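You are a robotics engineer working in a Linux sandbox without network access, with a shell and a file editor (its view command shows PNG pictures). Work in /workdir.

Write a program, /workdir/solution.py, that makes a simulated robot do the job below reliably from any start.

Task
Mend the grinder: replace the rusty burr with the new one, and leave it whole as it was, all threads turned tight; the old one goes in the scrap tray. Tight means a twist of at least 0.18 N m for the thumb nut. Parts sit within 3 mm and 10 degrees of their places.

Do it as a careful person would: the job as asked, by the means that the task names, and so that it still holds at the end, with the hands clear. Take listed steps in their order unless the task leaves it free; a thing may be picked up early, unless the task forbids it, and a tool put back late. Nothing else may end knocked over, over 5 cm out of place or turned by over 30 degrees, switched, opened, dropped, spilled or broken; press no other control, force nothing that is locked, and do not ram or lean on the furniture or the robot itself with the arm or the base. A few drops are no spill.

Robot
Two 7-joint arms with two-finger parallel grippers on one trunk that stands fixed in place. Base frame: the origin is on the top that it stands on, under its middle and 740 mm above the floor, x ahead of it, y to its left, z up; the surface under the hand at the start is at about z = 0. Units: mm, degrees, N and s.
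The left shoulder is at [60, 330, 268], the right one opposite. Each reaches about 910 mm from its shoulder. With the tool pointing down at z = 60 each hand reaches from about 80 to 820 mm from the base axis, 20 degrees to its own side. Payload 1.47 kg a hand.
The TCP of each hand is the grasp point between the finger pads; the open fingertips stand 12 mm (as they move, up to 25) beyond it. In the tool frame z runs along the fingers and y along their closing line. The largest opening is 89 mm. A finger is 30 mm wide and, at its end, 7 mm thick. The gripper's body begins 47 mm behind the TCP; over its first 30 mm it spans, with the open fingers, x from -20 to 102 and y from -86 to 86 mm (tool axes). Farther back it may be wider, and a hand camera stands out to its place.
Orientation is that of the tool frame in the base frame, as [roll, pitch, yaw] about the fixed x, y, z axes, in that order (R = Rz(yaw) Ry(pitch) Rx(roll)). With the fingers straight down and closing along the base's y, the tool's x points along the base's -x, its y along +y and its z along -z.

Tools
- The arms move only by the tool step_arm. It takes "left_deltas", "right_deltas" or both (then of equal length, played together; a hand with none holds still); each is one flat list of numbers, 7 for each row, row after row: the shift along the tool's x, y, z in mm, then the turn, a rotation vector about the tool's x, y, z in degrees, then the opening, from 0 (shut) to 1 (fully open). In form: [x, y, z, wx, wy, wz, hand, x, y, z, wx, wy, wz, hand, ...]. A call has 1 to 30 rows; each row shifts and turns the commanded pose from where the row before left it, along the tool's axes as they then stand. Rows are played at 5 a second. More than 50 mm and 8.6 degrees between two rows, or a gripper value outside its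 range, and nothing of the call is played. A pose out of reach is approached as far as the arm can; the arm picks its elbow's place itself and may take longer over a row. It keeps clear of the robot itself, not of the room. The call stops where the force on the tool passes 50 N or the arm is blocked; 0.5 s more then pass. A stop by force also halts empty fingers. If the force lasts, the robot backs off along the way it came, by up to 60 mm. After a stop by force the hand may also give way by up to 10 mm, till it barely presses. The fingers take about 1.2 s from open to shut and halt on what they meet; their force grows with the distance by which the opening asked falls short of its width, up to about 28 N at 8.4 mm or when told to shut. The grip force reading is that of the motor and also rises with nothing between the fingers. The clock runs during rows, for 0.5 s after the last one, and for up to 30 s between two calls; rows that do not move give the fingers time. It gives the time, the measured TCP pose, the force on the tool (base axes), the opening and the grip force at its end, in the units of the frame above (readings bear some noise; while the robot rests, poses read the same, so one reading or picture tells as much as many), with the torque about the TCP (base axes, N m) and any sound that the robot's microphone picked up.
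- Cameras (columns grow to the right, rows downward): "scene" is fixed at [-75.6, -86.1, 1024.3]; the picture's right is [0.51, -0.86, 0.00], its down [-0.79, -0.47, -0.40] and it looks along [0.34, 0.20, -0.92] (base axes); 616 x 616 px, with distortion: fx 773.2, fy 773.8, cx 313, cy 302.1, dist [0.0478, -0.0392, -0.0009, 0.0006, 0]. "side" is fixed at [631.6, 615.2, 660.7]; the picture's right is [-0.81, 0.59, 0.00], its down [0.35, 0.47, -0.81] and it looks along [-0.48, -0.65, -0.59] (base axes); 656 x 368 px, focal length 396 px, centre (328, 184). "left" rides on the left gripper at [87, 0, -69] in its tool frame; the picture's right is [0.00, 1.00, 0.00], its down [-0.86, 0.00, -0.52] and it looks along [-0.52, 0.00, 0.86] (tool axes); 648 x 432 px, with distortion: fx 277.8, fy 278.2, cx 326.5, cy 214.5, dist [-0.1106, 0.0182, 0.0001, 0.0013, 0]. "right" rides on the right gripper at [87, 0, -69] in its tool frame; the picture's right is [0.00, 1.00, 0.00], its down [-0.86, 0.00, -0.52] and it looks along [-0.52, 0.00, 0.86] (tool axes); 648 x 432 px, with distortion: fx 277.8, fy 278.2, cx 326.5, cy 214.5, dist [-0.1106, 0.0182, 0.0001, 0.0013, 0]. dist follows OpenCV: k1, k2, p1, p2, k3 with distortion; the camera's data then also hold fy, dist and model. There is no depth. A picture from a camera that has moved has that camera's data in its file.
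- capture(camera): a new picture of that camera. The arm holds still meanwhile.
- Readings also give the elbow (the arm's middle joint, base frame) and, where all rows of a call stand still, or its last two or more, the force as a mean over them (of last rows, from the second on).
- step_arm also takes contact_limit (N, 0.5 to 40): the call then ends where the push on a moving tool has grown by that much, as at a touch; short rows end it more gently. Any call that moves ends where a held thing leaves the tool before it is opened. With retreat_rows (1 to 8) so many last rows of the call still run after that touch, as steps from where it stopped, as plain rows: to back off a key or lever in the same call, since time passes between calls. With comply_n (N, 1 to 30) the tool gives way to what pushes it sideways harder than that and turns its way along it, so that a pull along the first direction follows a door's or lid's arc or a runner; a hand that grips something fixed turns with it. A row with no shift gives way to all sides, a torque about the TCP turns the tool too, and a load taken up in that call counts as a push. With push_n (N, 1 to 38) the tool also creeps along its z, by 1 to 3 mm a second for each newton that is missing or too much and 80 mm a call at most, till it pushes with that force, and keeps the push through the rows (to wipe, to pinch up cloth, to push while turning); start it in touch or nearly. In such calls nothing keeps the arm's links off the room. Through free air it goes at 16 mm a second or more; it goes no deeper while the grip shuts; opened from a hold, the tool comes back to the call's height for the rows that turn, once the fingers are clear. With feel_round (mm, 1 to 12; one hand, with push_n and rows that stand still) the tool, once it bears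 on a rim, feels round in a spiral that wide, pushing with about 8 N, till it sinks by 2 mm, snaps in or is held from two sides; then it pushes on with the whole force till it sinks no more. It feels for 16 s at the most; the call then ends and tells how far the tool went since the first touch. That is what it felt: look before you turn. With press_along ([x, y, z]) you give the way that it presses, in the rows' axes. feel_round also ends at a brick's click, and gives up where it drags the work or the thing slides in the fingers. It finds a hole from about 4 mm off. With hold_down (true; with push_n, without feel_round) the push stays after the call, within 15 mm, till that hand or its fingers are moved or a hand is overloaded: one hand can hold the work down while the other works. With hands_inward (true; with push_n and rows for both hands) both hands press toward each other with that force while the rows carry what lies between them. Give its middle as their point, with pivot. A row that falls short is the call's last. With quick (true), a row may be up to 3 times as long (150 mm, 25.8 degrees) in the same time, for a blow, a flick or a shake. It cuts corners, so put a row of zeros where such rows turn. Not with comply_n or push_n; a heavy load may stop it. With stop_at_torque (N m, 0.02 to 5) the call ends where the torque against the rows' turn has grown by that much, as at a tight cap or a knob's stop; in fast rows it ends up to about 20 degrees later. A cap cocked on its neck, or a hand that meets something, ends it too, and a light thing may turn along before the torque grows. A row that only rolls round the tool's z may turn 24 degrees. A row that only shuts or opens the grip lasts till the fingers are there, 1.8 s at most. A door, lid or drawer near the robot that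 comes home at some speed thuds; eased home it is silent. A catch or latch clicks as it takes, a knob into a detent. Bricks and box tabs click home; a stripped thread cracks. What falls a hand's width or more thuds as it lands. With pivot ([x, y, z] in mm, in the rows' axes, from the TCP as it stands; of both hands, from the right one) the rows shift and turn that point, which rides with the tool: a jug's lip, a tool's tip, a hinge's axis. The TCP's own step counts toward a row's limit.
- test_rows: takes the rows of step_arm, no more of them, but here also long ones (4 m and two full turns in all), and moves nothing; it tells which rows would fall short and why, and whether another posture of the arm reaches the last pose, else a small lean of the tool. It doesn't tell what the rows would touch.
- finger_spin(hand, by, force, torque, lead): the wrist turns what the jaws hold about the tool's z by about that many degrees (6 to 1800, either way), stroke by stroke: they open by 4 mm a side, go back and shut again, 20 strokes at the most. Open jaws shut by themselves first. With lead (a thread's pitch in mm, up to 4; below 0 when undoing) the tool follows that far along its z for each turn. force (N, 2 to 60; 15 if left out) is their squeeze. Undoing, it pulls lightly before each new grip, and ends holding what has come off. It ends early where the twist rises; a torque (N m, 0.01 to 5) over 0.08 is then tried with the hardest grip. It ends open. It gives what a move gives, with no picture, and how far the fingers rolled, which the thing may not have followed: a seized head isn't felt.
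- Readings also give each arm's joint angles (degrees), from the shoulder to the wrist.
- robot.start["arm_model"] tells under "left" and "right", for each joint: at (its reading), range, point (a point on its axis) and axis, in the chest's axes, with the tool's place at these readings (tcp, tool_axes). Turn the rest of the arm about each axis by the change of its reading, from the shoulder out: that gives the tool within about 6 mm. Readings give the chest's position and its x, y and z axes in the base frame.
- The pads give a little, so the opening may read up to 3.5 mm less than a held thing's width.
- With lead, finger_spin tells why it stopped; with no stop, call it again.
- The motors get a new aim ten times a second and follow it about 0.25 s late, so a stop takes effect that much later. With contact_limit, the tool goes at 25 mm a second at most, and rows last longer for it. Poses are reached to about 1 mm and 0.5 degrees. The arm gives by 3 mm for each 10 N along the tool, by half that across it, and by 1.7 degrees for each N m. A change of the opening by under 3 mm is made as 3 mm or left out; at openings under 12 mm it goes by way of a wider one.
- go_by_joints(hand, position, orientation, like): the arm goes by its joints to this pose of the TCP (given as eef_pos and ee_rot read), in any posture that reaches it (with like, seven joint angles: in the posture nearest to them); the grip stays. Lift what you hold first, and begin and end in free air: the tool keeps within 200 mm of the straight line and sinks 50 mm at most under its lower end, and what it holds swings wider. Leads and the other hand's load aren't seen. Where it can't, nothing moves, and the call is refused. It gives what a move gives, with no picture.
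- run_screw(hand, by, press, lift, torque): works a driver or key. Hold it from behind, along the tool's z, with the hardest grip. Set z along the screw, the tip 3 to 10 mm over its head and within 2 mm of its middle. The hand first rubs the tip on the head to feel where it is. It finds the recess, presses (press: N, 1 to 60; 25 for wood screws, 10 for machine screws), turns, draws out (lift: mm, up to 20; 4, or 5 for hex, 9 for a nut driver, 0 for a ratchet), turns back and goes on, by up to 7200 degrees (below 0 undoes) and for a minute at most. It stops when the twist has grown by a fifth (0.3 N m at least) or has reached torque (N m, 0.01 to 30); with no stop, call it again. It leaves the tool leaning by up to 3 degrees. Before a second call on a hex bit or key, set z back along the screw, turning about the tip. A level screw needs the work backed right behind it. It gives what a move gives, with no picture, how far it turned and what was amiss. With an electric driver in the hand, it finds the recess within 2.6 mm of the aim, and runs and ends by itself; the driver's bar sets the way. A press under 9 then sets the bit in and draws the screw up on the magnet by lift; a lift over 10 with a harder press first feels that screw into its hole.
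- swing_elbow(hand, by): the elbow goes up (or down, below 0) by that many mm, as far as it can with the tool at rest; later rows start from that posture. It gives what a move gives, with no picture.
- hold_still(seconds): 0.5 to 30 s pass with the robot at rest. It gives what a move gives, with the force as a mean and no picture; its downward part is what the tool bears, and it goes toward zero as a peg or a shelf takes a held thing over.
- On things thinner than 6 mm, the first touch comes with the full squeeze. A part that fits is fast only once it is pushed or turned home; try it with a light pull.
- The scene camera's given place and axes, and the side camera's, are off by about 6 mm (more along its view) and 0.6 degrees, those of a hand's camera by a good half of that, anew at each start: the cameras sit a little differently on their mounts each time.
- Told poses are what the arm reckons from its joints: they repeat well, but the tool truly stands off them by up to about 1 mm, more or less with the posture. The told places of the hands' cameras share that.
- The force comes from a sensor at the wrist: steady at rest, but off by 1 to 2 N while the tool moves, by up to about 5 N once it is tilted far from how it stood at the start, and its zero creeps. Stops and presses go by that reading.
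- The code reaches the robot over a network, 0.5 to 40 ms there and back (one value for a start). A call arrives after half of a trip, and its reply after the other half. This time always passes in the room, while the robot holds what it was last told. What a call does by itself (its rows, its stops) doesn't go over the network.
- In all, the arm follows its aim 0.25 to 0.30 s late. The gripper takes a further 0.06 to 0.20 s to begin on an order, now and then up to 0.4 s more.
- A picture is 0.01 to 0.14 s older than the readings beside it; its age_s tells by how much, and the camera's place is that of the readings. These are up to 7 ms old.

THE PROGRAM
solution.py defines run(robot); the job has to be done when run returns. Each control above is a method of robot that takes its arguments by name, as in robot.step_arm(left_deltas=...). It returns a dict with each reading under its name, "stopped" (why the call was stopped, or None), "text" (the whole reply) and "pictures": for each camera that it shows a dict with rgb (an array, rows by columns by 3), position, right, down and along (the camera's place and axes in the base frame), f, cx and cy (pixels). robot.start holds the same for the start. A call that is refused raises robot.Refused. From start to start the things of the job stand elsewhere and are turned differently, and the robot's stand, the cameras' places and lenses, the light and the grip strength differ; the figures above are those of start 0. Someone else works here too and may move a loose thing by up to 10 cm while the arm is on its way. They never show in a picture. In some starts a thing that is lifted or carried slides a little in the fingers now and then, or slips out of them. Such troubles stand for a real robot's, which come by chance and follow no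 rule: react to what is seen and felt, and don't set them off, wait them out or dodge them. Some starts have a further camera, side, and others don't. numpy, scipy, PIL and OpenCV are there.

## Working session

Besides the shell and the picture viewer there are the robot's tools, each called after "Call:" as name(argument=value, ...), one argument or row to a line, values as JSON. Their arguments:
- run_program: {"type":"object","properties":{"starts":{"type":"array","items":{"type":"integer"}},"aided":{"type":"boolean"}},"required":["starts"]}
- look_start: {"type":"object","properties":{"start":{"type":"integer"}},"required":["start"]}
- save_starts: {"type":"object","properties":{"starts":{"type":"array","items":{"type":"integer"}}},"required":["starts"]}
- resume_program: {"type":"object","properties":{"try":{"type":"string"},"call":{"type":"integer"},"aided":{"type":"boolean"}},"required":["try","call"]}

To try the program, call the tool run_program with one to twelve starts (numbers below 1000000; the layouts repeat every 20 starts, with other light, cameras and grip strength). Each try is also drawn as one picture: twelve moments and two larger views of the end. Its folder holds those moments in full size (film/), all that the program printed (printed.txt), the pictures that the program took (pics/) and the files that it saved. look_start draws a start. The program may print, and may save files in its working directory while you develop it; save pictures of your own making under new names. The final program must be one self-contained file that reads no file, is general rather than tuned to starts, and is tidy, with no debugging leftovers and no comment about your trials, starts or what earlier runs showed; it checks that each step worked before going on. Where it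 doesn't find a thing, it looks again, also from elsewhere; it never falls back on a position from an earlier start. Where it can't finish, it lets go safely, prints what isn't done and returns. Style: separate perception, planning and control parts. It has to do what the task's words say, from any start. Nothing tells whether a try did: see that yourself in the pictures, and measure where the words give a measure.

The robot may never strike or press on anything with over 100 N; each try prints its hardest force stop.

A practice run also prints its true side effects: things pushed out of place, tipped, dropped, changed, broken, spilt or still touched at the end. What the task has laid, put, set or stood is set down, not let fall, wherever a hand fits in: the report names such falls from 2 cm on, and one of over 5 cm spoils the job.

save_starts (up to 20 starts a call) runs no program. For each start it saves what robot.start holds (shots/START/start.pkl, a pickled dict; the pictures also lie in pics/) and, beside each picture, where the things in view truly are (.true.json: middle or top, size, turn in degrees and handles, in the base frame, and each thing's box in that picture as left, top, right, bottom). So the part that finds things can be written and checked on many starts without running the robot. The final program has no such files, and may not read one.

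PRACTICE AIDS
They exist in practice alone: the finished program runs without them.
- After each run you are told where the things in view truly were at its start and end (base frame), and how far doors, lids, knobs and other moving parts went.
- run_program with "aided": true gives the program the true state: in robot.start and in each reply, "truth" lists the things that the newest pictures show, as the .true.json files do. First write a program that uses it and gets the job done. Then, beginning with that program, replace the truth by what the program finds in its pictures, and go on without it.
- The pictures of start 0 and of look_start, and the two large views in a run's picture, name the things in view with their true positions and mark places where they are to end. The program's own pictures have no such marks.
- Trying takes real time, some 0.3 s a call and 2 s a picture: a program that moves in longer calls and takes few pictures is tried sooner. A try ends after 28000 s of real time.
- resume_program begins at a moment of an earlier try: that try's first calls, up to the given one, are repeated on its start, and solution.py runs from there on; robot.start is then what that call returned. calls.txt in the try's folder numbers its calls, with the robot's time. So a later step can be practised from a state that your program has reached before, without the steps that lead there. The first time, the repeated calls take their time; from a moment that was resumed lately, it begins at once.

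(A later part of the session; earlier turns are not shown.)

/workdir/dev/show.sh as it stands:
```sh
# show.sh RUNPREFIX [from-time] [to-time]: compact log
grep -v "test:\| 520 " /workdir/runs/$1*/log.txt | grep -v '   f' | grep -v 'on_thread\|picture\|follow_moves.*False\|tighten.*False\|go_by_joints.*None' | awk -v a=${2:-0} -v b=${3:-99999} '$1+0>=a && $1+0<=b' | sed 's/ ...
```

```bash
cd /workdir; grep -v 'test:\| 520 ' runs/027_start33/log.txt | awk '$1>185' | grep -v 'picture\|follow_moves.*False' | head -24 | sed 's/ cpu[0-9.]*//; s/-0\.0/0/g; s/\.0 / /g' | cut -c1-180; grep test: runs/027_start33/log.txt | sed 's/.*(row/(row/' | cut -c1-60 | sed 's/[0-9.]\+ mm.*//' | sort | uniq -c | sort -rn | head -5; grep -B1 "RAISED.*out of reach" runs/027_start33/log.txt | grep '  f' | head -4 | cut -c1-150
```

```text
 185.7    f4 {'contact_limit': 5} [359.9 190.6 40.2 y-90 l0] err [ 0.3 -0.1 -0.8] F [-0.4 -0.2 -0.7] Tz 0.01 w 22  true-believed [ 1.2 -1.9 -2.2] tilt 6 yaw -90.0
 187.9    f9 {'contact_limit': 3} [360 190.3 25.5 y-90 l0] err [ 0.4 -0.4  6.5] F [-0.3 -0.3 -0.4] Tz 0.02 w 22 stopped in row 8 (right hand): the force on the tool changed by as m
 187.9 lower aside -> [359.6 190.7 27 y90 t180]
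 189.1    f1  [360 190.6 27.6 y-90 l0] err [ 0.4 -0.1  2.1] F [-1.8  0.   1.9] Tz 0.03 w 39.2  true-believed [ 1.  -0.9 -0.7] tilt 0 yaw -90.0
 190.2    f3  [360.3 190.4 71.2 y-90 l0] err [ 0.7 -0.3  0.7] F [-0.2 -0.4  0.2] Tz 0.01 w 39.2  
 191.2    f1  [360.2 190.4 71.1 y-90 l0] err [ 0.6 -0.3  0.6] F [-0.2 -0.4  0.1] Tz 0.01 w 44.5  
 191.2 confirm crank pic12 [359.6 190.2 0 y-90 t0] -> None 0.31 
 191.2 set_down aside RAISED Mishap('it did not stay where it was set down')
 192.5    f3  [359.9 190.6 101.5 y-90 l0] err [ 0.3 -0.1  1. ] F [-0.2 -0.4  0.3] Tz 0.01 w 44.5  
 192.5 free_hand -> None
 194.1    f4  [359.8 189.8 261 y-95 l0] err [ 0.2 -0.4  1. ] F [-0.7 -0.5 -0.1] Tz 0.01 w 44.5  
 194.1 sightings crank pic13 [359.6 190.2   0. ] 250 -> ((0.28 [504.8 170.6 9.9 y-13 t78]) (0.23 [422.7 143.4 10.1 y120 t85]) (0.20 [422.6 124.8 16.1 y115 t149]))
 199    f10  [337.2 -1 400.4 y-130 l0] err [ 0.8 -0.4  0.4] F [-0.3 -0.6  0.1] Tz 0 w 44.5  
 199 sightings crank pic14 [359.6 190.2   0. ] 600 -> ((0.57 [-102.7 -35 11.1 y-171 t86]) (0.54 [-50 17.1 11.8 y-179 t86]) (0.53 [-70 11.7 10.4 y176 t87]))
 213.8    f37  [-33.7 -40.6 400.9 y163 l0] err [ 63.9  76.5 230.9] F [-0.2 -0.1  0.1] Tz 0 w 44.5  
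 213.8 examine crank [-102.7 -35 11.1 y-171 t86] RAISED Mishap('the arm was stopped (out of reach)')
 213.8 find crank RAISED Mishap('the arm was stopped (out of reach)')
 215    f3  [-33.3 -40.5 430.9 y163 l0] err [0.5 0.2 0. ] F [-0.6 -0.2 -0.1] Tz 0.01 w 44.5  
 215 free_hand -> None
 219.3    f18  [358.5 190.9 257.3 y115 l0] err [-1.1  0.7 -2.7] F [-0.3 -0.4  0.1] Tz 0 w 44.5  
 219.3 sightings crank pic15 [359.6 190.2   0. ] 250 -> ((0.38 [360.1 190.5 0 y-90 t0]) (0.25 [465.5 241.5 10.8 y34 t85]) (0.20 [362 190.1 18.7 y-88 t150]))
 226.5    f19  [335.5 -0.5 398.7 y-130 l0] err [-0.9  0.1 -1.3] F [-0.6 -0.3  0.1] Tz 0.01 w 44.5  
 226.5 sightings crank pic16 [359.6 190.2   0. ] 600 -> ((0.55 [-101.7 -34.5 11.1 y-172 t86]) (0.54 [-57.5 18.3 11.3 y-179 t86]) (0.53 [-207.6 12.7 12.3 y4 t84]))
 241.6    f37  [-33.5 -39.6 400.2 y163 l0] err [ 63.5  77.  230.2] F [-0.1 -0.3  0.5] Tz 0.02 w 44.5  
    178 (row 6: the arm would meet the robot's body; short by 
    147 (row 8: the arm would meet the robot's body; short by 
    130 (row 7: the arm would meet the robot's body; short by 34.0 m
    119 (row 3: the arm would meet the robot's body; short by 
     84 (row 2: the arm would meet the robot's body; short by 33.0 m
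 213.8    f37  [-33.7 -40.6 400.9 y163 l0] err [ 63.9  76.5 230.9] F [-0.2 -0.1  0.1] Tz 0.0 w 44.5  
 241.6    f37  [-33.5 -39.6 400.2 y163 l0] err [ 63.5  77.  230.2] F [-0.1 -0.3  0.5] Tz 0.02 w 44.5  
 268.6    f37  [-34.1 -40.6 400.0 y163 l0] err [ 63.5  76.6 230. ] F [-0.4 -0.2  0.4] Tz 0.0 w 44.5  
 295.9    f37  [-34.5 -40.6 400.0 y163 l0] err [ 63.4  76.9 230. ] F [-0.7 -0.7  0.5] Tz 0.0 w 44.5  
```

```bash
cd /workdir && grep -v 'test:\| 520 ' runs/027_start29/log.txt | grep -B2 "slipped" | grep -v "RAISED\|--" | sed 's/ cpu[0-9.]*//; s/-0\.0/0/g; s/\.0 / /g; s/stopped in row/row/' | cut -c1-200; bash dev/show.sh 027_start29 | grep 'thumb nut' | grep 'plan\|reconcile\|pick' | cut -c1-60,110-190; grep 'crank \[' runs/027_start24/log.txt | tail -14 | sed 's/err.*Tz/Tz/; s/true-believed.*crank/crank/' | cut -c1-150
```

```text
 165.3 HEARD ['heard: thud']
 165.3    f12  [168.8 -20.5 143.2 y-60 l0] err [-0.8  0.9 43.2] F [-0.1  0.1 -0.2] Tz 0.01 w 0 row 11 (right hand): the held thing left the tool; the comm true-believed [  48.3  -21.7 -116.1] tilt 164
 367.2 pick thumb nut Plan(aside hold[-7.9 2.1 -8.5 y165 l152] n10) -> True
 369.8    f22  [205.4 -37.4 143.9 y160 l5] err [ 31.9 -21.1  44.8] F [-0.1  0.3 -0.1] Tz 0.01 w 0 row 5 (right hand): the held thing left the tool; the comma true-believed [   2.4   -3.9 -113.9] tilt 
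 399.8 pick thumb nut Plan(aside hold[-7.9 -2.1 -8.5 y-165 l152] n33) -> True
 401.3    f20  [205.1 -39.1 116.2 y172 l7] err [ 31.7 -23.2  16.7] F [-0.2  0.1 -0.4] Tz 0.01 w 0 row 4 (right hand): the held thing left the tool; the comma true-believed [  6.2  -0.3 -86.3] tilt 153
 488.6 pick thumb nut Plan(aside hold[-15.7 0 14.7 y180 l64] n1) -> True
 490.3    f14  [430.6 33.6 104.9 y-88 l13] err [1.1 9.4 8.9] F [-0.2  0.2 -0.4] Tz 0 w 0 row 5 (right hand): the held thing left the tool; the comma true-believed [-41.7  17.4 -74.4] tilt 90 yaw -39 c
  29.9 plan thumb nut aside [271 111.5 250 y114 t180] -> Pla
  60.6 pick thumb nut Plan(aside hold[0 0 27 y-90 l0] n16) -
 188.1 reconcile thumb nut (pic9 pic10 pic11) ([205 -36.2 18 -35.7 14.2 y157 t91]) -> (0.53 [204.9 -36.6 18.4 y149 t152])
 331.7 plan thumb nut seat [269.5 119 250.6 y90 t180] -> Pla
 335.8 pick thumb nut Plan(aside hold[-12.2 0 -5.6 y0 l136] 
 357.9 reconcile thumb nut (pic26 pic27 pic28) ([205.1 -35.47 -36.6 19.6 y-164 t157]) -> (0.64 [205.2 -36.2 18.4 y128 t152])
 357.9 plan thumb nut seat [213.9 -37.1 105.6 y-88 t180] -> 
 367.2 pick thumb nut Plan(aside hold[-7.9 2.1 -8.5 y165 l15
 385.7 reconcile thumb nut (pic31 pic32 pic33) ([204.9 -40 138.6 19 y119 t155]) -> (0.55 [204.5 -39.6 18.1 y177 t152])
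 385.7 plan thumb nut seat [208.7 -41.2 101.7 y-147 t180] ->
 399.8 pick thumb nut Plan(aside hold[-7.9 -2.1 -8.5 y-165 l
 417 reconcile thumb nut (pic36 pic37 pic38) ([208 -36.3 18..6 14.4 y-36 t93]) -> (0.58 [207.7 -35.4 17.3 y145 t152])
 417 plan thumb nut seat [211.5 -37.2 101.8 y-147 t180] -> P
 422.2 pick thumb nut Plan(aside hold[-14.4 0 -4.9 y0 l128] 
 447.4 reconcile thumb nut (pic42 pic43 pic44) ([216.2 -23 18.8 14.2 y71 t90]) -> (0.57 [207.6 -35.2 18.1 y146 t152])
 447.4 plan thumb nut seat [208.7 -38.6 102.5 y-147 t180] ->
 464.3 pick thumb nut Plan(aside hold[-6 0 -9.4 y180 l160] n
 476.8 plan thumb nut seat [429.5 -15.2 52.8 y90 t125] -> Pl
 480.9 pick thumb nut Plan(aside hold[-16.6 0 12.4 y180 l72]
 480.9 plan thumb nut seat [431.4 61.8 68.6 y88 t150] -> Pla
 488.6 pick thumb nut Plan(aside hold[-15.7 0 14.7 y180 l64]
 503.8 reconcile thumb nut (pic51 pic52 pic53) ([383.9 42.8 43.4 1 y0 t0]) -> (0.75 [382.8 42.3 13.1 y-132 t91])
 503.8 plan thumb nut seat [389.2 49.2 105.5 y-101 t180] -> 
 515.2 pick thumb nut Plan(aside hold[-16.6 0 12.4 y180 l72]
 525.7 plan thumb nut seat [409.5 10.8 58.3 y90 t132] -> Pla
 532.6 pick thumb nut Plan(seat hold[0 0 27 y180 l0] n10) ->
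 440.0    f1  [220.4 170.0 191.6 y12 l0] Tz 0.0 w 39.1  crank [218.0, 130.0, 170.0] -93.0
 441.2    f1  [220.5 169.9 191.7 y12 l0] Tz 0.03 w 29.3  crank [218.0, 130.0, 170.0] -93.0
 442.1    f23 {'stop_at_torque': 0.15} [221.0 169.9 191.8 y4 l0] Tz -0.03 w 29.3 stopped in row 3 (right hand): the torque grew by the amount asked; t
 442.9    f1  [221.0 169.9 191.8 y1 l0] Tz 0.08 w 29.3  crank [218.0, 130.0, 170.0] -93.0
 443.6    f1  [221.0 169.9 191.8 y-2 l0] Tz 0.17 w 29.3  crank [218.0, 130.0, 170.0] -93.0
 444.4    f1  [220.7 169.9 191.7 y-5 l0] Tz 0.17 w 28.7  crank [218.0, 130.0, 170.0] -93.0
 445.1    f1  [220.9 169.8 191.7 y-8 l0] Tz 0.12 w 28.7  crank [218.0, 130.0, 170.0] -93.0
 445.9    f1  [221.0 169.8 191.7 y-11 l0] Tz 0.05 w 28.4  crank [218.0, 130.0, 170.0] -93.0
 446.6    f1  [220.3 169.9 191.6 y-14 l0] Tz 0.04 w 28.1  crank [218.0, 130.0, 170.0] -93.0
 447.3    f1  [220.7 169.7 191.6 y-17 l0] Tz -0.05 w 27.5  crank [218.0, 130.0, 170.0] -93.0
 448.1    f1  [220.8 169.6 191.6 y-20 l0] Tz 0.13 w 27.3  crank [218.0, 130.0, 170.0] -93.0
 448.8    f1  [220.6 169.7 191.6 y-23 l0] Tz 0.29 w 27.3  crank [218.0, 130.0, 170.0] -93.0
 449.6    f1  [220.6 169.6 191.6 y-26 l0] Tz 0.38 w 26.7  crank [218.0, 130.0, 170.0] -93.0
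 450.7    f1  [220.6 169.5 191.6 y-26 l0] Tz 0.01 w 44.4  crank [218.0, 130.0, 170.0] -93.0
```

```bash
cd /workdir && wc -l src/*.py dev/tail.py && cat src/g1.py src/s1.py src/m1.py
```

```text
  573 src/c1.py
   50 src/g0.py
   75 src/g1.py
  108 src/m1.py
  320 src/n1.py
  236 src/p1.py
  182 src/p2.py
   83 src/s0.py
  105 src/s1.py
   76 dev/tail.py
 1808 total
"""Mends a hand coffee grinder: swaps the rusty burr for the new one and closes it up again.

The file has five parts: geometry, what is known of the things, perception, planning and control.
Lengths are in mm, angles in degrees, and poses are 4 x 4 matrices in the base frame.
"""
import math
import re
from contextlib import suppress
from dataclasses import dataclass
from functools import cached_property, lru_cache
from itertools import chain, islice, product

import cv2
import numpy as np
from numpy.linalg import inv, norm
from scipy import ndimage
from scipy.spatial.transform import Rotation

# ---------------------------------------------------------------------------- geometry

AHEAD, LEFT, UP = np.eye(3)


def wrap(angle, period=360.0):
    return (angle + period / 2) % period - period / 2


def heading(angle):
    return np.array([math.cos(math.radians(angle)), math.sin(math.radians(angle)), 0.0])


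def bearing(vector):
    return math.degrees(math.atan2(vector[1], vector[0]))


def unit(vectors):
    return vectors / np.maximum(norm(vectors, axis=-1, keepdims=True), 1e-9)


def turn(axis, angle):
    return Rotation.from_rotvec(np.asarray(axis, float) * angle, degrees=True).as_matrix()


def frame(at=(0, 0, 0), axes=np.eye(3)):
    pose = np.eye(4)
    pose[:3, :3], pose[:3, 3] = axes, at
    return pose


def apply(pose, points):
    return points @ pose[:3, :3].T + pose[:3, 3]


def shifted(pose, by):
    return frame(by) @ pose


def nudge(step):
    """The motion of a shift and a rotation vector, given as six numbers."""
    return frame(step[:3], turn(step[3:], 1.0))


def tilt_of(pose):
    return math.degrees(math.acos(np.clip(pose[2, 2], -1, 1)))


def gap(a, b):
    """The level distance between two poses."""
    return norm(a[:2, 3] - b[:2, 3])


def grid(*ranges):
    return np.stack(np.meshgrid(*ranges, indexing='ij'), -1).astype(float)


class Shape:
    """A rigid thing made of turned solids and boxes, as voxels, surface points and edges.

    lathes: (colour, centre, profile); the profile's (radius, height) points go round it anticlockwise.
    boxes: (colour, lowest corner, highest corner).
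    """

    def __init__(self, lathes=(), boxes=()):
        self.lathes = [(c, np.array(at, float), np.array(p, float)) for c, at, p in lathes]
        self.boxes = [(c, np.array(lo, float), np.array(hi, float)) for c, lo, hi in boxes]
        spans = [(lo, hi) for _, lo, hi in self.boxes]
        for _, at, profile in self.lathes:
            r, z = profile[:, 0].max(), profile[:, 1]
            spans.append((at + [-r, -r, z.min()], at + [r, r, z.max()]))
        low, high = np.min(spans, (0, 1)), np.max(spans, (0, 1))
        self.middle, self.size = (low + high) / 2, norm(high - low)
        self.spacing = self.size / 45
        self._fill(np.floor(low) - 2, np.ceil(high) + 2)
        self._trace()

    def with_part(self, part, height):
        rise = height * UP
        return Shape(self.lathes + [(c, at + rise, p) for c, at, p in part.lathes],
                     self.boxes + [(c, lo + rise, hi + rise) for c, lo, hi in part.boxes])

    def _fill(self, low, high):
        x, y, z = np.ix_(*[np.arange(a, b) + 0.5 for a, b in zip(low, high)])
        labels = np.zeros((x.size, y.size, z.size), np.uint8)
        for colour, at, profile in self.lathes:
            section = np.zeros((4 * z.size, 4 * (x.size + y.size)), np.uint8)
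            cv2.fillPoly(section, [np.int32(4 * (profile + [0, at[2] - low[2]]))], 1)
            labels[section[np.int32(4 * (z - low[2])), np.int32(4 * np.hypot(x - at[0], y - at[1]))] > 0] = colour
        for colour, lo, hi in self.boxes:
            labels[(x > lo[0]) & (x < hi[0]) & (y > lo[1]) & (y < hi[1]) & (z > lo[2]) & (z < hi[2])] = colour
        self.corner, self.core = low, ndimage.binary_erosion(labels > 0)
        cells = np.random.default_rng(0).permutation(np.argwhere((labels > 0) & ~self.core))
        self.skin, self.colours = cells + low + 0.5, labels[tuple(cells.T)]
        density = ndimage.gaussian_filter(np.float32(labels > 0), 1.0)
        self.normals = unit(np.stack([density[tuple((cells - step).T)] - density[tuple((cells + step).T)]
                                      for step in np.eye(3, dtype=int)], 1))

    def _trace(self):
        """Rows of a point on a sharp edge, the edge's direction and the normals of its two faces."""
        rows = []
        for _, at, profile in self.lathes:
            sides = unit(np.diff(profile, axis=0))
            for (r, z), before, after in zip(profile[1:], sides, sides[1:]):
                for angle in np.linspace(0, 360, int(6.3 * r / self.spacing), endpoint=False):
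                    out = heading(angle)
                    rows.append([at + r * out + z * UP, heading(angle + 90),
                                 before[1] * out - before[0] * UP, after[1] * out - after[0] * UP])
        for _, lo, hi in self.boxes:
            for k in range(3):
                along, a, b = np.roll(np.eye(3), -k, axis=0)
                count = int((hi - lo)[k] / self.spacing)
                for p, q in ((a, b), (a, -b), (-a, b), (-a, -b)):
                    for s in (np.arange(count) + 0.5) / max(count, 1) * 2 - 1:
                        rows.append([(lo + hi) / 2 + (hi - lo) / 2 * (p + q + s * along), along, p, q])
        self.edges = np.array(rows)

    def _limbs(self, eye):
        """Where lines of sight graze the turned solids."""
        points, tangents = [], []
        for _, at, profile in self.lathes:
            off = eye - at
            for (r0, z0), (r1, z1) in zip(profile, profile[1:]):
                cosine = (r0 + (r1 - r0) * (off[2] - z0) / (z1 - z0)) / (norm(off[:2]) + 1e-6) if z1 > z0 else 2
                count = round(math.hypot(r1 - r0, z1 - z0) / self.spacing)
                for sign in (1, -1) if abs(cosine) < 1 else ():
                    out = heading(bearing(off) + sign * math.degrees(math.acos(cosine)))
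                    side = (r1 - r0) * out + (z1 - z0) * UP
                    points += [at + r0 * out + z0 * UP + side * (k + 0.5) / count for k in range(count)]
                    tangents += [unit(side)] * count
        return np.reshape(points, (-1, 3)), np.reshape(tangents, (-1, 3))

    def hides(self, points, eye):
        """Whether the shape lies between each point and the eye, all in its own frame."""
        steps = np.arange(1.5, self.size, 1.5)[:, None, None]
        cells = np.int32(points - self.corner + steps * unit(eye - points))
        return self.core.flat[np.ravel_multi_index(cells.T, self.core.shape, mode='clip')].any(1)

    def outline(self, eye):
        """Points, directions and weights of the edges seen from the eye; silhouettes weigh most."""
        facing = (np.einsum('nkd,nd->nk', self.edges[:, 2:], eye - self.edges[:, 0]) > 0).sum(1)
        limbs, along = self._limbs(eye)
        points = np.vstack([self.edges[facing > 0, 0], limbs])
        tangents = np.vstack([self.edges[facing > 0, 1], along])
        weights = np.r_[np.where(facing[facing > 0] == 1, 1.0, 0.4), np.ones(len(limbs))]
        seen = ~self.hides(points, eye)
        return points[seen], tangents[seen], weights[seen]

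    def face(self, eye):
        """Surface points that are seen from the eye, with their colours."""
        front = np.flatnonzero((self.normals[:1500] * unit(eye - self.skin[:1500])).sum(1) > 0.45)[:200]
        seen = front[~self.hides(self.skin[front], eye)]
        return self.skin[seen], self.colours[seen]

    @lru_cache(maxsize=None)
    def template(self, direction):
        """A sparse outline and face, as seen from a whole-numbered direction."""
        eye = self.middle + 400 * unit(np.array(direction, float))
        outline, (points, colours) = self.outline(eye), self.face(eye)
        some = np.random.default_rng(0).permutation(len(outline[0]))[:60]
        few = np.concatenate([np.flatnonzero(colours == c)[:14] for c in set(colours)])
        return [a[some] for a in outline], (points[few], colours[few])


# ---------------------------------------------------------------------------- the things

# Mean and spread of log red/green, log green/blue and log green, relative to the table's wood.
COLOURS = np.array([
    [(0.02, 0.01, -0.25), (0.055, 0.06, 0.38)],
    [(0.26, 0.80, -0.50), (0.09, 0.24, 0.50)],
    [(0.42, 0.36, -0.40), (0.12, 0.22, 0.45)],
    [(-0.03, -0.15, -1.25), (0.09, 0.11, 0.35)],
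    [(0.40, 0.33, -1.00), (0.09, 0.18, 0.35)],
    [(0.35, 0.38, -0.90), (0.08, 0.15, 0.45)],
    [(0.41, 0.05, -1.40), (0.08, 0.10, 0.40)],
    [(-0.02, -0.06, -0.30), (0.08, 0.12, 0.35)],
    [(0.10, -0.10, -2.00), (0.25, 0.40, 0.55)],
    [(-0.30, -0.67, -0.95), (0.12, 0.14, 0.40)],
    [(-0.14, -0.21, 0.30), (0.04, 0.06, 0.20)]], np.float32)
TABLE, BRASS, COPPER, IRON, WALNUT, BEECH, RUST, STEEL, HOLE, BLUE, PAPER = range(len(COLOURS))
TABLE_COLOUR = (0.21, 0.32, 4.9)


@dataclass(eq=False)
class Part:
    name: str
    shape: Shape
    period: int = 0  # the turn after which it looks the same when upright; 0 if it is round
    rests: tuple = ()  # roll and pitch of the ways it can lie, besides standing upright
    seat: float = 0  # the height of its foot in the grinder
    grip: float = 0  # the height of the TCP above its foot in the working grasp
    width: float = 0  # between the fingers in that grasp
    necks: tuple = ()  # middle and width of round places that can be grasped from any side
    topple: float = 0  # let go at up to this tilt, it settles upright


def round_hole(radius, height):
    return HOLE, (0, 0, height), [(0, -0.6), (radius, -0.6), (radius, 0.6), (0, 0.6)]


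def square_hole(height):
    return HOLE, (-4, -4, height - 0.6), (4, 4, height + 0.6)


def burr(name, colour):
    profile = [(0, 0), (16.5, 0), (9.9, 22.4), (8.75, 22.4), (8.75, 56), (0, 56)]
    shape = Shape([(colour, (0, 0, 0), profile)], [square_hole(0.3), square_hole(56)])
    return Part(name, shape, 90, rests=((0, 98),), seat=66, grip=68, width=17.3, necks=(((0, 0, 44), 17.5),), topple=12)


OLD_BURR, NEW_BURR = burr('rusty burr', RUST), burr('new burr', STEEL)
NUT = Part('thumb nut', Shape(
    [(BRASS, (0, 0, 0), [(0, 0), (13.5, 0), (13.5, 13), (8.1, 13), (7, 17.3), (0, 20)]), round_hole(3, 0.3)]),
    rests=((0, 90), (0, 153)), seat=164, grip=27, width=27, necks=(((0, 0, 7), 27),), topple=24)
CRANK = Part('crank', Shape(
    [(IRON, (0, 0, 0), [(0, 0), (11, 0), (11, 14), (0, 14)]),
     (BEECH, (79, 0, 0), [(0, 3), (5.5, 3), (11.5, 21), (12.3, 33), (5.5, 40), (0, 40)])],
    [(IRON, (5, -6.5, 0), (86.5, 6.5, 3)), square_hole(14)]), 360,
    rests=((85, 0), (-85, 0), (152, -14), (-152, -14)), seat=150, grip=27, width=22,
    necks=(((79, 0, 28), 24.6), ((0, 0, 7), 22)), topple=12)
LID = Part('lid', Shape(
    [(COPPER, (0, 0, 0), [(0, 16.5), (12.5, 16.5), (34, 12), (42, 6.5), (42, 0), (44.5, 0), (44.5, 6.3), (50.2, 6.3),
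                          (50.2, 7.7), (35.4, 16.6), (12.2, 20.3), (12.2, 36), (0, 36)]),
     (BRASS, (0, 0, 0), [(0, 34), (12.2, 34), (12.2, 36), (0, 36)]), round_hole(5.8, 17), round_hole(5.8, 36)]),
    rests=((0, 143), (0, 180)), seat=114, grip=46, width=25, necks=(((0, 0, 29), 25),), topple=12)
TRAY = Part('scrap tray', Shape(boxes=[
    (BLUE, (-66, -51, 0), (66, 51, 4)), (BLUE, (-70, -55, 0), (-65, 55, 28)), (BLUE, (65, -55, 0), (70, 55, 28)),
    (BLUE, (-70, -55, 0), (70, -50, 28)), (BLUE, (-70, 50, 0), (70, 55, 28))]), 180)
LEAFLET = Part('leaflet', Shape(boxes=[(PAPER, (-210, 0, 0), (210, 305, 3))]), 360, rests=((60, 0),))
BODY = Part('grinder', Shape(
    [(COPPER, (0, 0, 0), [(21, 84), (27, 84), (46, 104), (49.7, 120), (46.3, 120), (44, 104), (21, 89), (21, 84)]),
     (BRASS, (0, -68, 30), [(0, -7), (7, -3), (7, 3), (0, 7)]),
     (STEEL, (0, 0, 0), [(0, 84), (3.5, 84), (3.5, 174), (0, 174)])],
    [(WALNUT, (-60.5, -60.5, 0), (60.5, 60.5, 6.5)), (WALNUT, (-52, -52, 6.5), (52, 52, 76)),
     (WALNUT, (-58.7, -58.7, 76), (58.7, 58.7, 83.6)),
     (IRON, (60, -11.5, 0), (82.7, 11.5, 3)), (IRON, (-82.7, -11.5, 0), (-60, 11.5, 3))]), 360)
COVER = (LID, CRANK, NUT)
SPINDLE_TIP = 174
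TRAY_FLOOR, TRAY_INSIDE = 4, (65, 50)
LOOSE_HEIGHT = 60  # of the tallest loose thing, wherever it may have been moved to
PITCH = 1.0  # of the nut's thread
FINGERTIP = 24.5  # beyond the TCP
FULL_OPENING = 88.7
OPENING = 44  # for travelling and looking


@lru_cache(maxsize=None)
def grinder_with(parts):
    shape = BODY.shape
    for part in parts:
        shape = shape.with_part(part.shape, part.seat)
    return Part('grinder', shape, 360)


def finger_boxes(opening):
    """Opposite corners of boxes round both fingers and their links, in the tool frame."""
    half = opening / 2
    boxes = [((-10, half, 12), (10, half + 8, FINGERTIP)), ((-15, half, -8), (15, half + 12, 12)),
             ((-15, half, -25), (15, half + 20, -8)), ((-15, half, -47), (15, half + 32, -25))]
    return [np.multiply(box, (1, side, 1)) for box in boxes for side in (1, -1)]


@lru_cache(maxsize=None)
def hand_points(opening):
    """Points all over the fingers, the gripper's body, its camera and the wrist, in the tool frame."""
    side = opening / 2 + 42
    near = finger_boxes(opening) + [((-20, -side, -77), (20, side, -47)), ((20, -25, -100), (102, 25, -47))]
    far = [((-45, -65, -150), (45, 65, -77)), ((-75, -75, -300), (75, 75, -170))]
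    return np.vstack([grid(*[np.linspace(a, b, 2 + int(abs(b - a) / step)) for a, b in zip(*box)]).reshape(-1, 3)
                      for boxes, step in ((near, 16), (far, 45)) for box in boxes])
```

```bash
cd /workdir && cat src/p1.py
```

```text
# ---------------------------------------------------------------------------- perception

def sample(image, pixels):
    return cv2.remap(image, np.float32(pixels), None, cv2.INTER_LINEAR)


def swell(image, radius):
    size = 2 * max(1, round(radius)) + 1
    return cv2.dilate(image, cv2.getStructuringElement(cv2.MORPH_ELLIPSE, (size, size)))


class Mount:
    """How a camera truly sits, relative to the place that is told for it, and in what colour it shows the table."""

    def __init__(self, slack):
        self.pose, self.slack, self.table = np.eye(4), slack, None


class Picture:
    def __init__(self, shot, mount, tool=None, opening=0):
        self.rgb, self.mount = shot['rgb'], mount
        self.told = frame(shot['position'], np.column_stack([shot['right'], shot['down'], shot['along']]))
        self.focal = np.float32([shot['f'], shot.get('fy', shot['f'])])
        self.centre, self.lens = np.float32([shot['cx'], shot['cy']]), shot.get('dist', [0] * 5)
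        self.tone = cv2.GaussianBlur(np.log(np.float32(self.rgb) + 15), (0, 0), 0.7)
        self.fingers = np.zeros(self.rgb.shape[:2], np.uint8)
        for lo, hi in finger_boxes(opening) if tool is not None else ():
            corners = self.project(apply(tool, np.array(list(product(*zip(lo, hi))))))
            cv2.fillConvexPoly(self.fingers, cv2.convexHull(np.int32(corners)), 1)
        self.fingers = swell(self.fingers, 8)

    @property
    def eye(self):
        return (self.told @ self.mount.pose)[:3, 3]

    def scale(self, point):
        """Pixels to a mm at that point."""
        return self.focal[0] / norm(point - self.eye)

    def project(self, points, mount=None):
        to_camera = inv(self.told @ (self.mount.pose if mount is None else mount))
        seen = apply(to_camera.astype(points.dtype), points)
        depth = np.maximum(seen[..., 2], 1)
        x, y = seen[..., 0] / depth, seen[..., 1] / depth
        k1, k2, p1, p2, k3 = map(float, self.lens)
        r = np.minimum(x * x + y * y, 9)
        stretch = 1 + r * (k1 + r * (k2 + r * k3)) + 2 * (p1 * y + p2 * x)
        return np.stack([x * stretch + p2 * r, y * stretch + p1 * r], -1) * self.focal + self.centre

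    def read(self, layers, pixels, layer=0):
        """The layers' values at the pixels; outside the picture they read as on its border."""
        rows, columns = self.fingers.shape
        u, v = np.clip(pixels[..., 0] + 0.5, 0, columns - 1), np.clip(pixels[..., 1] + 0.5, 0, rows - 1)
        return layers.ravel()[(np.int32(layer) * rows + np.int32(v)) * columns + np.int32(u)]

    def covered(self, things, depth):
        """The pixels taken up by these things (pairs of part and pose), as far as they are nearer than depth."""
        mask = np.zeros_like(self.fingers)
        for part, pose in things:
            points = apply(pose, part.shape.skin)
            dots = np.int32(self.project(points[norm(points - self.eye, axis=1) < depth]) + 0.5)
            dots = dots[((dots >= 0) & (dots < mask.shape[::-1])).all(1)]
            own = np.zeros_like(mask)
            own[dots[:, 1], dots[:, 0]] = 1
            mask |= swell(own, 1 + 1.5 * self.scale(apply(pose, part.shape.middle)))
        return mask

    def hidden(self, things=(), depth=np.inf):
        mask = self.covered(things, depth) | self.fingers
        mask[:3] = mask[-3:] = mask[:, :3] = mask[:, -3:] = 1
        return mask > 0

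    @cached_property
    def likeness(self):
        """For each known colour, how much each pixel looks like it."""
        red, green, blue = cv2.split(np.log(np.float32(cv2.GaussianBlur(self.rgb, (0, 0), 0.8)) + 8))
        hues = np.dstack([red - green, green - blue, green])
        some, known = hues[::3, ::3].reshape(-1, 3), self.mount.table is not None
        table = self.mount.table if known else np.float32(TABLE_COLOUR)
        for width in (0.7, 0.7) if known else (1.6, 1.0, 0.7):
            near = some[(abs(some - table) < width * np.array([0.1, 0.14, 0.5])).all(1)]
            table = np.median(near, 0) if len(near) > 200 else table
        if not known:
            self.mount.table = table
        return np.stack([1 / (1 + ((((hues - table - mean) / spread) ** 2).sum(2) / 7) ** 3) for mean, spread in COLOURS])

    @cached_property
    def contours(self):
        """For eight directions across an edge, how clearly each pixel lies on such an edge."""
        down, right = np.gradient(self.tone, axis=(0, 1))
        slopes = np.stack([norm(float(x) * right + float(y) * down, axis=2) for x, y, _ in map(heading, np.arange(8) * 22.5)])
        excess = np.maximum(slopes - 1.5 * np.roll(slopes, 4, axis=0), 0) ** 2
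        return excess / (excess + 0.04 ** 2)

    def across(self, points, tangents):
        """The pixels of edge points, and the directions across the edges there."""
        pixels = self.project(points)
        along = unit(self.project(points + tangents / 4) - pixels)
        return pixels, np.c_[-along[:, 1], along[:, 0]]


class Evidence:
    """Rates poses of a shape by the edges and colours of one picture, with a tolerance in pixels."""

    UNSEEN = 0.25

    def __init__(self, picture, hidden, tolerance):
        self.picture = picture
        self.contours = np.stack([np.where(hidden, self.UNSEEN, swell(c * ~hidden, tolerance)) for c in picture.contours])
        self.likeness = np.where(hidden, self.UNSEEN, picture.likeness)

    def rate(self, outline, face, pose, shifts=np.zeros((1, 3))):
        """A figure from 0 to 1 for each shift of the pose."""
        (points, tangents, weights), (skin, colours), picture = outline, face, self.picture
        _, across = picture.across(apply(pose, points), tangents @ pose[:3, :3].T)
        direction = np.round(np.degrees(np.arctan2(across[:, 1], across[:, 0])) / 22.5) % 8
        pixels = picture.project(np.float32(apply(pose, np.vstack([points, skin]))) + np.float32(shifts[:, None]))
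        edges = picture.read(self.contours, pixels[:, :len(points)], direction) @ weights / weights.sum()
        alike = picture.read(self.likeness, pixels[:, len(points):], colours)
        kinds, counts = np.unique(colours, return_counts=True)
        shares = np.sqrt(counts) / np.sqrt(counts).sum()
        return edges * np.prod([(0.05 + alike[:, colours == c].mean(1)) ** s for c, s in zip(kinds, shares)], 0) / 1.05

    def judge(self, shape, pose):
        eye = apply(inv(pose), self.picture.eye)
        return float(self.rate(shape.outline(eye), shape.face(eye), pose)[0])


def match_edges(picture, hidden, shape, pose, reach):
    """For the shape's outline: points, the nearest edge pixels within reach, directions across, weights."""
    points, tangents, weights = shape.outline(apply(inv(pose), picture.eye))
    pixels, across = picture.across(apply(pose, points), tangents @ pose[:3, :3].T)
    steps = np.arange(-2.5 * reach - 1.5, 2.5 * reach + 1.6, 0.5)
    profile = sample(picture.tone, pixels[:, None] + steps[:, None] * across[:, None])
    slope = norm(profile[:, 2:] - profile[:, :-2], axis=2)
    before, here, after, steps = slope[:, :-2], slope[:, 1:-1], slope[:, 2:], steps[2:-2]
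    merit = ((here >= after) & (here > before)) * np.sqrt(here) * np.exp(-steps ** 2 / (2 * reach ** 2))
    best = np.arange(len(points)), merit.argmax(1)
    bend = np.minimum(before[best] - 2 * here[best] + after[best], -1e-6)
    found = pixels + (steps[best[1]] + np.clip((before[best] - after[best]) / (4 * bend), -1, 1))[:, None] * across
    clarity = (merit[best] > 0) * here[best] ** 2 / (here[best] ** 2 + 0.1 ** 2)
    return points, found, across, weights * clarity * ~picture.read(hidden, found) * ~picture.read(hidden, pixels)


def fit(shape, pose, views, slack, start=4.0, mount=None):
    """Moves the pose till the shape's outline lies on the edges of the views (pairs of picture and hidden pixels).

    slack is how far it may be off along and about the base axes, start how far (mm) edges are sought at first.
    With a mount, that is corrected too.
    """
    prior = np.r_[slack, mount.slack if mount else []] ** -2.0
    moved = np.zeros(len(prior))
    for share in (1, 0.75, 0.5, 0.35, 0.25, 0.15, 0.1):
        middle = frame(apply(pose, shape.middle))
        reaches = [max(1.0, share * start * picture.scale(middle[:3, 3])) for picture, _ in views]
        matches = [match_edges(*view, shape, pose, reach) for view, reach in zip(views, reaches)]

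        def misses(step):
            trial = middle @ nudge(step[:6]) @ inv(middle) @ pose
            seat = mount.pose @ nudge(step[6:]) if mount else None
            return np.concatenate([((picture.project(apply(trial, points), seat) - found) * across).sum(1) / reach
                                   for (picture, _), (points, found, across, _), reach in zip(views, matches, reaches)])

        step = np.zeros(len(prior))
        miss = misses(step)
        slopes = np.array([(misses(0.01 * e) - miss) / 0.01 for e in np.eye(len(prior))]).T
        for _ in range(4):
            weights = np.concatenate([m[3] for m in matches]) / (1 + 4 * (miss + slopes @ step) ** 2) / 2
            step = -np.linalg.solve(slopes.T @ (weights[:, None] * slopes) + np.diag(prior),
                                    slopes.T @ (weights * miss) + prior * moved)
        moved += step
        pose = middle @ nudge(step[:6]) @ inv(middle) @ pose
        if mount:
            mount.pose = mount.pose @ nudge(step[6:])
    return pose


def resting_poses(part, upright_only=False):
    """The ways that the part can rest on the table with its middle over the origin, at all yaws."""
    shape, poses = part.shape, []
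    for roll, pitch in ((0, 0),) + (() if upright_only else part.rests):
        axes = turn(LEFT, pitch) @ turn(AHEAD, roll)
        rest = frame(-axes @ shape.middle, axes)
        rest[2, 3] -= apply(rest, shape.skin)[:, 2].min() - 0.5
        period = part.period if pitch % 180 == 0 == roll else 360
        step = min(20, max(7.5, 900 / shape.size))
        poses += [frame(axes=turn(UP, yaw)) @ rest for yaw in np.arange(0, period or 1, step)]
    return poses


def search(part, picture, hidden, places, poses):
    """The likeliest poses of the part with its middle over one of the places, as (rating, pose), best first."""
    shape, found = part.shape, []
    height = apply(poses[0], shape.middle)
    scale = picture.scale(places.mean(0) + height) if len(places) else 1
    rarest = min(set(shape.colours), key=lambda c: (picture.likeness[c] > 0.5).sum() if (shape.colours == c).mean() > 0.1 else 1e9)
    near = swell(np.uint8((picture.likeness[rarest] > 0.5) & ~hidden), 0.3 * shape.size * scale)
    places = places[picture.read(near, picture.project(places + height)) > 0]
    evidence = Evidence(picture, hidden, (1.5 + shape.size / 100) * scale)
    tiles = np.round((places - places[:1]) / (0.3 * picture.eye[2]))
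    for tile in np.unique(tiles, axis=0):
        spots = places[(tiles == tile).all(1)]
        centre = spots.mean(0)
        for pose in (shifted(p, centre) for p in poses):
            direction = np.round(4 * unit(apply(inv(pose), picture.eye) - shape.middle))
            ratings = evidence.rate(*shape.template(tuple(direction)), pose, spots - centre)
            found.append((ratings.max(), shifted(pose, spots[ratings.argmax()] - centre)))
    distinct = []
    for _, pose in sorted(found, key=lambda f: -f[0]):
        if len(distinct) < 6 and not any(same_pose(part, pose, other, 12, 25) for other in distinct):
            distinct.append(pose)
    fitted = [fit(shape, pose, [(picture, hidden)], rest_slack(part, pose)) for pose in distinct]
    evidence = Evidence(picture, hidden, 1)
    return sorted(((evidence.judge(shape, pose), pose) for pose in fitted), key=lambda f: -f[0])


def same_pose(part, a, b, distance, angle):
    apart = norm(apply(a, part.shape.middle) - apply(b, part.shape.middle))
    axes = (0, 2) if part.period == 360 else (2,)
    return apart < distance and all(a[:3, k] @ b[:3, k] > math.cos(math.radians(angle)) for k in axes)


def rest_slack(part, pose):
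    if tilt_of(pose) < 1:
        return 8, 8, 0.05, 0.01, 0.01, 15 if part.period else 0.01
    return 8, 8, 1, 4, 4, 15


def settled(part, pose):
    """Where a part that is let go in this pose comes to rest."""
    if tilt_of(pose) > 35:
        return pose
    upright = frame(pose[:3, 3], turn(swing(pose[:3, 2], UP), 1.0) @ pose[:3, :3])
    return shifted(upright, UP * (apply(pose, part.shape.skin)[:, 2].min() - 0.5 - pose[2, 3]))
```

```bash
cd /workdir && cat src/p2.py
```

```text
def square_up(pose, picture, height):
    """Centres and turns an upright burr's pose on the dark square bore in its top."""
    spots = grid(*[np.arange(-7, 7.1, 0.25)] * 2, [height]).reshape(-1, 3)
    spots = spots[norm(spots[:, :2], axis=1) < 7.2]
    for _ in range(4):
        light = np.exp(sample(picture.tone, picture.project(apply(pose, spots))[None])[0].mean(1))
        low, high = np.percentile(light, (15, 80))
        dark = np.clip(2 * (high - light) / (high - low + 1e-6) - 0.5, 0, 1) + 1e-9
        plane = spots[:, 0] + 1j * spots[:, 1]
        centre = dark @ plane / dark.sum()
        yaw = np.angle(-dark @ (plane - centre) ** 4, deg=True) / 4
        pose = pose @ frame((centre.real, centre.imag, 0), turn(UP, yaw))
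    return pose


def find_leaflet(views):
    """The pose of the leaning leaflet that has paper within its rim and bare table round its foot; or None."""
    half, length, _ = LEAFLET.shape.boxes[0][2]
    spots = grid(np.linspace(14 - half, half - 14, 8), [14, 0.2 * length, 0.4 * length, 0.75 * length], [0]).reshape(-1, 3)
    below = spots[spots[:, 1] == 14] * (1, -1, 1)
    beside = grid([-half - 14, half + 14], np.linspace(14, length / 2, 6), [0]).reshape(-1, 3)
    points, signs = np.vstack([spots, below, beside]), np.r_[np.ones(len(spots)), -np.ones(len(below) + len(beside))]
    papers = [cv2.blur(picture.likeness[PAPER] - picture.likeness[TABLE], (5, 5)) * ~hidden for picture, hidden in views]
    places, best = grid(np.arange(200, 700, 14), np.arange(-500, 500, 14), [0]).reshape(-1, 3), (0, None)
    for yaw in range(-150, -29, 4):
        pose = frame(axes=turn(UP, yaw) @ turn(AHEAD, LEAFLET.rests[0][0]))
        placed = np.float32(apply(pose, points) + places[:, None])
        ratings = sum(picture.read(paper, picture.project(placed)) @ signs for (picture, _), paper in zip(views, papers))
        best = max(best, (ratings.max() / len(points), shifted(pose, places[ratings.argmax()])), key=lambda s: s[0])
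    return fit(LEAFLET.shape, best[1], views, (10, 10, 0.05, 0.5, 0.5, 3), 10) if best[0] > 1.2 else None


class World:
    """Where the things are believed to be, and where else something stands on the table."""

    CORNER, CELL, LAYER = np.array([-100, -700, 0]), 10, 20

    def __init__(self, posts):
        """posts: where the robot's own columns stand."""
        self.poses, self.posts = {}, np.array(posts)[:, :2]
        self.cells = self.CORNER + grid(np.arange(90), np.arange(145), np.arange(16)) * (self.CELL, self.CELL, self.LAYER)
        self.solid = np.ones(self.cells.shape[:3], bool)

    def things(self, but=None):
        return [(part, pose) for part, pose in self.poses.items() if part is not but]

    def seat(self, part):
        return shifted(self.poses[BODY], part.seat * UP)

    def on_spindle(self, pose):
        return gap(pose, self.poses[BODY]) < 8 and tilt_of(pose) < 15 and pose[2, 3] < SPINDLE_TIP + 5

    def over_grinder(self, part, pose):
        middle = apply(inv(self.poses[BODY]) @ pose, part.shape.middle)
        return middle[2] > 70 and norm(middle[:2]) < 100

    def in_tray(self, part, pose):
        if TRAY not in self.poses:
            return False
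        points = apply(inv(self.poses[TRAY]) @ pose, part.shape.skin)
        return (abs(points[:, :2]) < np.add(TRAY_INSIDE, 3)).all() and points[:, 2].min() < TRAY_FLOOR + 6

    def grinder(self):
        """The grinder as one thing, with whatever covers its hopper."""
        return grinder_with(tuple(p for p in COVER if p in self.poses and self.on_spindle(self.poses[p])))

    def place_grinder(self, pose):
        motion = pose @ inv(self.poses[BODY])
        riding = [part for part, at in self.poses.items() if self.on_spindle(at)]
        self.poses.update({part: motion @ self.poses[part] for part in riding})

    def carve(self, picture):
        """Marks as free the space through which the picture sees bare table from steeply above."""
        bare = cv2.medianBlur(np.uint8(picture.likeness[TABLE] > 0.5), 7) & ~picture.hidden()
        patches, _ = ndimage.label(bare)
        bare = (patches > 0) & (np.bincount(patches.ravel()) > 12000)[patches]
        rays = picture.eye - self.cells
        steep = norm(rays[..., :2], axis=-1) < rays[..., 2]
        self.solid &= ~(steep & picture.read(bare, picture.project(self.cells)))
        for part, pose in self.things():
            under = np.zeros(self.solid.shape[:2], np.uint8)
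            under[self.index(apply(pose, part.shape.skin), self.CELL, under.shape)] = 1
            self.solid[swell(under, 2) > 0] = False

    @classmethod
    def index(cls, points, cell, size):
        return tuple(np.clip(np.int32((points[..., k] - cls.CORNER[k]) / cell + 0.5), 0, size[k] - 1) for k in (0, 1))

    def clutter(self):
        """The heights of unknown things; specks do not count."""
        return ndimage.grey_opening(np.float32(self.LAYER * np.cumprod(self.solid, axis=2).sum(2)), 3)

    def heights(self, cell, but=None):
        heights = cv2.resize(self.clutter(), None, fx=self.CELL / cell, fy=self.CELL / cell, interpolation=cv2.INTER_NEAREST)
        for part, pose in self.things(but):
            points = apply(pose, part.shape.skin)
            np.maximum.at(heights, self.index(points, cell, heights.shape), np.float32(points[:, 2]))
        return heights

    def places(self, centre, radius, step, breadth=50):
        """Places on the table, or in the tray, round the centre, but not in clutter of more than that breadth."""
        offsets = grid(*[np.arange(-radius, radius + 1, step)] * 2, [0]).reshape(-1, 3)
        places = np.multiply(centre, (1, 1, 0)) + offsets[norm(offsets, axis=1) <= radius]
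        deep = ndimage.minimum_filter(self.clutter(), int(breadth / self.CELL) | 1, mode='nearest') > 0
        beside_posts = norm(places[:, None, :2] - self.posts, axis=2).min(1) > 68
        return places[beside_posts & ~deep[self.index(places, self.CELL, deep.shape)]]

    def hidden(self, part, picture, pose=None):
        """The pixels in which other things would hide the part, anywhere on the table or at this pose."""
        others = [(thing, at) for thing, at in self.things(part) if thing is not TRAY]
        if pose is None:
            return picture.hidden(others)
        if self.over_grinder(part, pose):
            return picture.hidden()
        return picture.hidden(others, norm(apply(pose, part.shape.middle) - picture.eye))

    def sightings(self, part, picture, centre, radius, upright_only=False):
        """Rated poses of the part on the table round the centre, best first."""
        places = self.places(centre, radius, 2.5 + part.shape.size / 60, part.shape.size + 20)
        if TRAY in self.poses and part is not TRAY:
            places[:, 2] = TRAY_FLOOR * (abs(apply(inv(self.poses[TRAY]), places)[:, :2]) < TRAY_INSIDE).all(1)
        return search(part, picture, self.hidden(part, picture), places, resting_poses(part, upright_only))

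    def sighting_on_spindle(self, part, picture):
        """The best rated pose of the part anywhere along the spindle."""
        hidden, best = picture.hidden(), (0, self.seat(part))
        evidence = Evidence(picture, hidden, 1)
        for rise, yaw in product(np.arange(0, SPINDLE_TIP + 2 - part.seat, 6), range(0, part.period or 1, 90)):
            pose = self.seat(part) @ frame(rise * UP, turn(UP, yaw))
            pose = fit(part.shape, pose, [(picture, hidden)], (1, 1, 2, 2, 2, 8 if part.period else 0.01))
            best = max(best, (evidence.judge(part.shape, pose) - rise / 2000, pose), key=lambda s: s[0])
        return best

    def reconcile(self, part, pictures, guesses):
        """The rating and pose that suit all the pictures best, starting from each of the guesses."""
        views = [(picture, self.hidden(part, picture, guesses[0])) for picture in pictures]
        evidence = [Evidence(*view, 1) for view in views]
        poses = [fit(part.shape, pose, views, slack) for pose in guesses
                 for slack in (rest_slack(part, pose), (6, 6, 6, 10, 10, 15))]
        ratings = [np.mean([e.judge(part.shape, pose) for e in evidence]) - 0.02 * (k % 2) for k, pose in enumerate(poses)]
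        return max(zip(ratings, poses), key=lambda s: s[0])

    def confirm(self, part, picture):
        """The part's exact pose if the picture shows it close to where it is believed to be, else None."""
        believed = self.poses[part]
        hidden = self.hidden(part, picture, believed)
        pose = fit(part.shape, believed, [(picture, hidden)], rest_slack(part, believed), start=8)
        if part.period == 90 and tilt_of(pose) < 10:
            pose = square_up(pose, picture, 2 * part.shape.middle[2])
        return pose if Evidence(picture, hidden, 1).judge(part.shape, pose) > 0.36 else None

    def in_view(self, part, picture, pose):
        pixels = picture.project(apply(pose, part.shape.skin[:200]))
        return picture.read(self.hidden(part, picture, pose), pixels).mean() < 0.5

    def agreed(self, part, pictures):
        """The rating and pose of the upright part on which the pictures of the table agree best."""
        found = [s for picture in pictures for s in self.sightings(part, picture, self.poses[BODY][:3, 3], 520, True)[:3]]
        best = 0, None
        for _, pose in sorted(found, key=lambda s: -s[0])[:8]:
            views = [(p, self.hidden(part, p, pose)) for p in pictures if self.in_view(part, p, pose)]
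            if len(views) > 1:
                pose = fit(part.shape, pose, views, rest_slack(part, pose))
                best = max(best, (np.mean([Evidence(*view, 2).judge(part.shape, pose) for view in views]), pose), key=lambda s: s[0])
        return best

    def follow_moves(self, picture, but):
        """Notes the new places of loose things that the picture shows to have been moved. Tells whether there are any."""
        moved = False
        for part, pose in self.things(but):
            loose = part not in (BODY, LEAFLET) and not self.over_grinder(part, pose)
            if loose and self.in_view(part, picture, pose) and self.confirm(part, picture) is None:
                for rating, seen in self.sightings(part, picture, pose[:3, 3], 130, tilt_of(pose) < 10)[:1]:
                    if rating > (0.27 if part is TRAY else 0.55) and gap(seen, pose) > 12:
                        self.poses[part], moved = seen, True
        return moved

    def block(self, point):
        """Notes that something stands on the table there."""
        self.solid[norm((self.cells - point)[..., 0, :2], axis=-1) < 40, :4] = True
```

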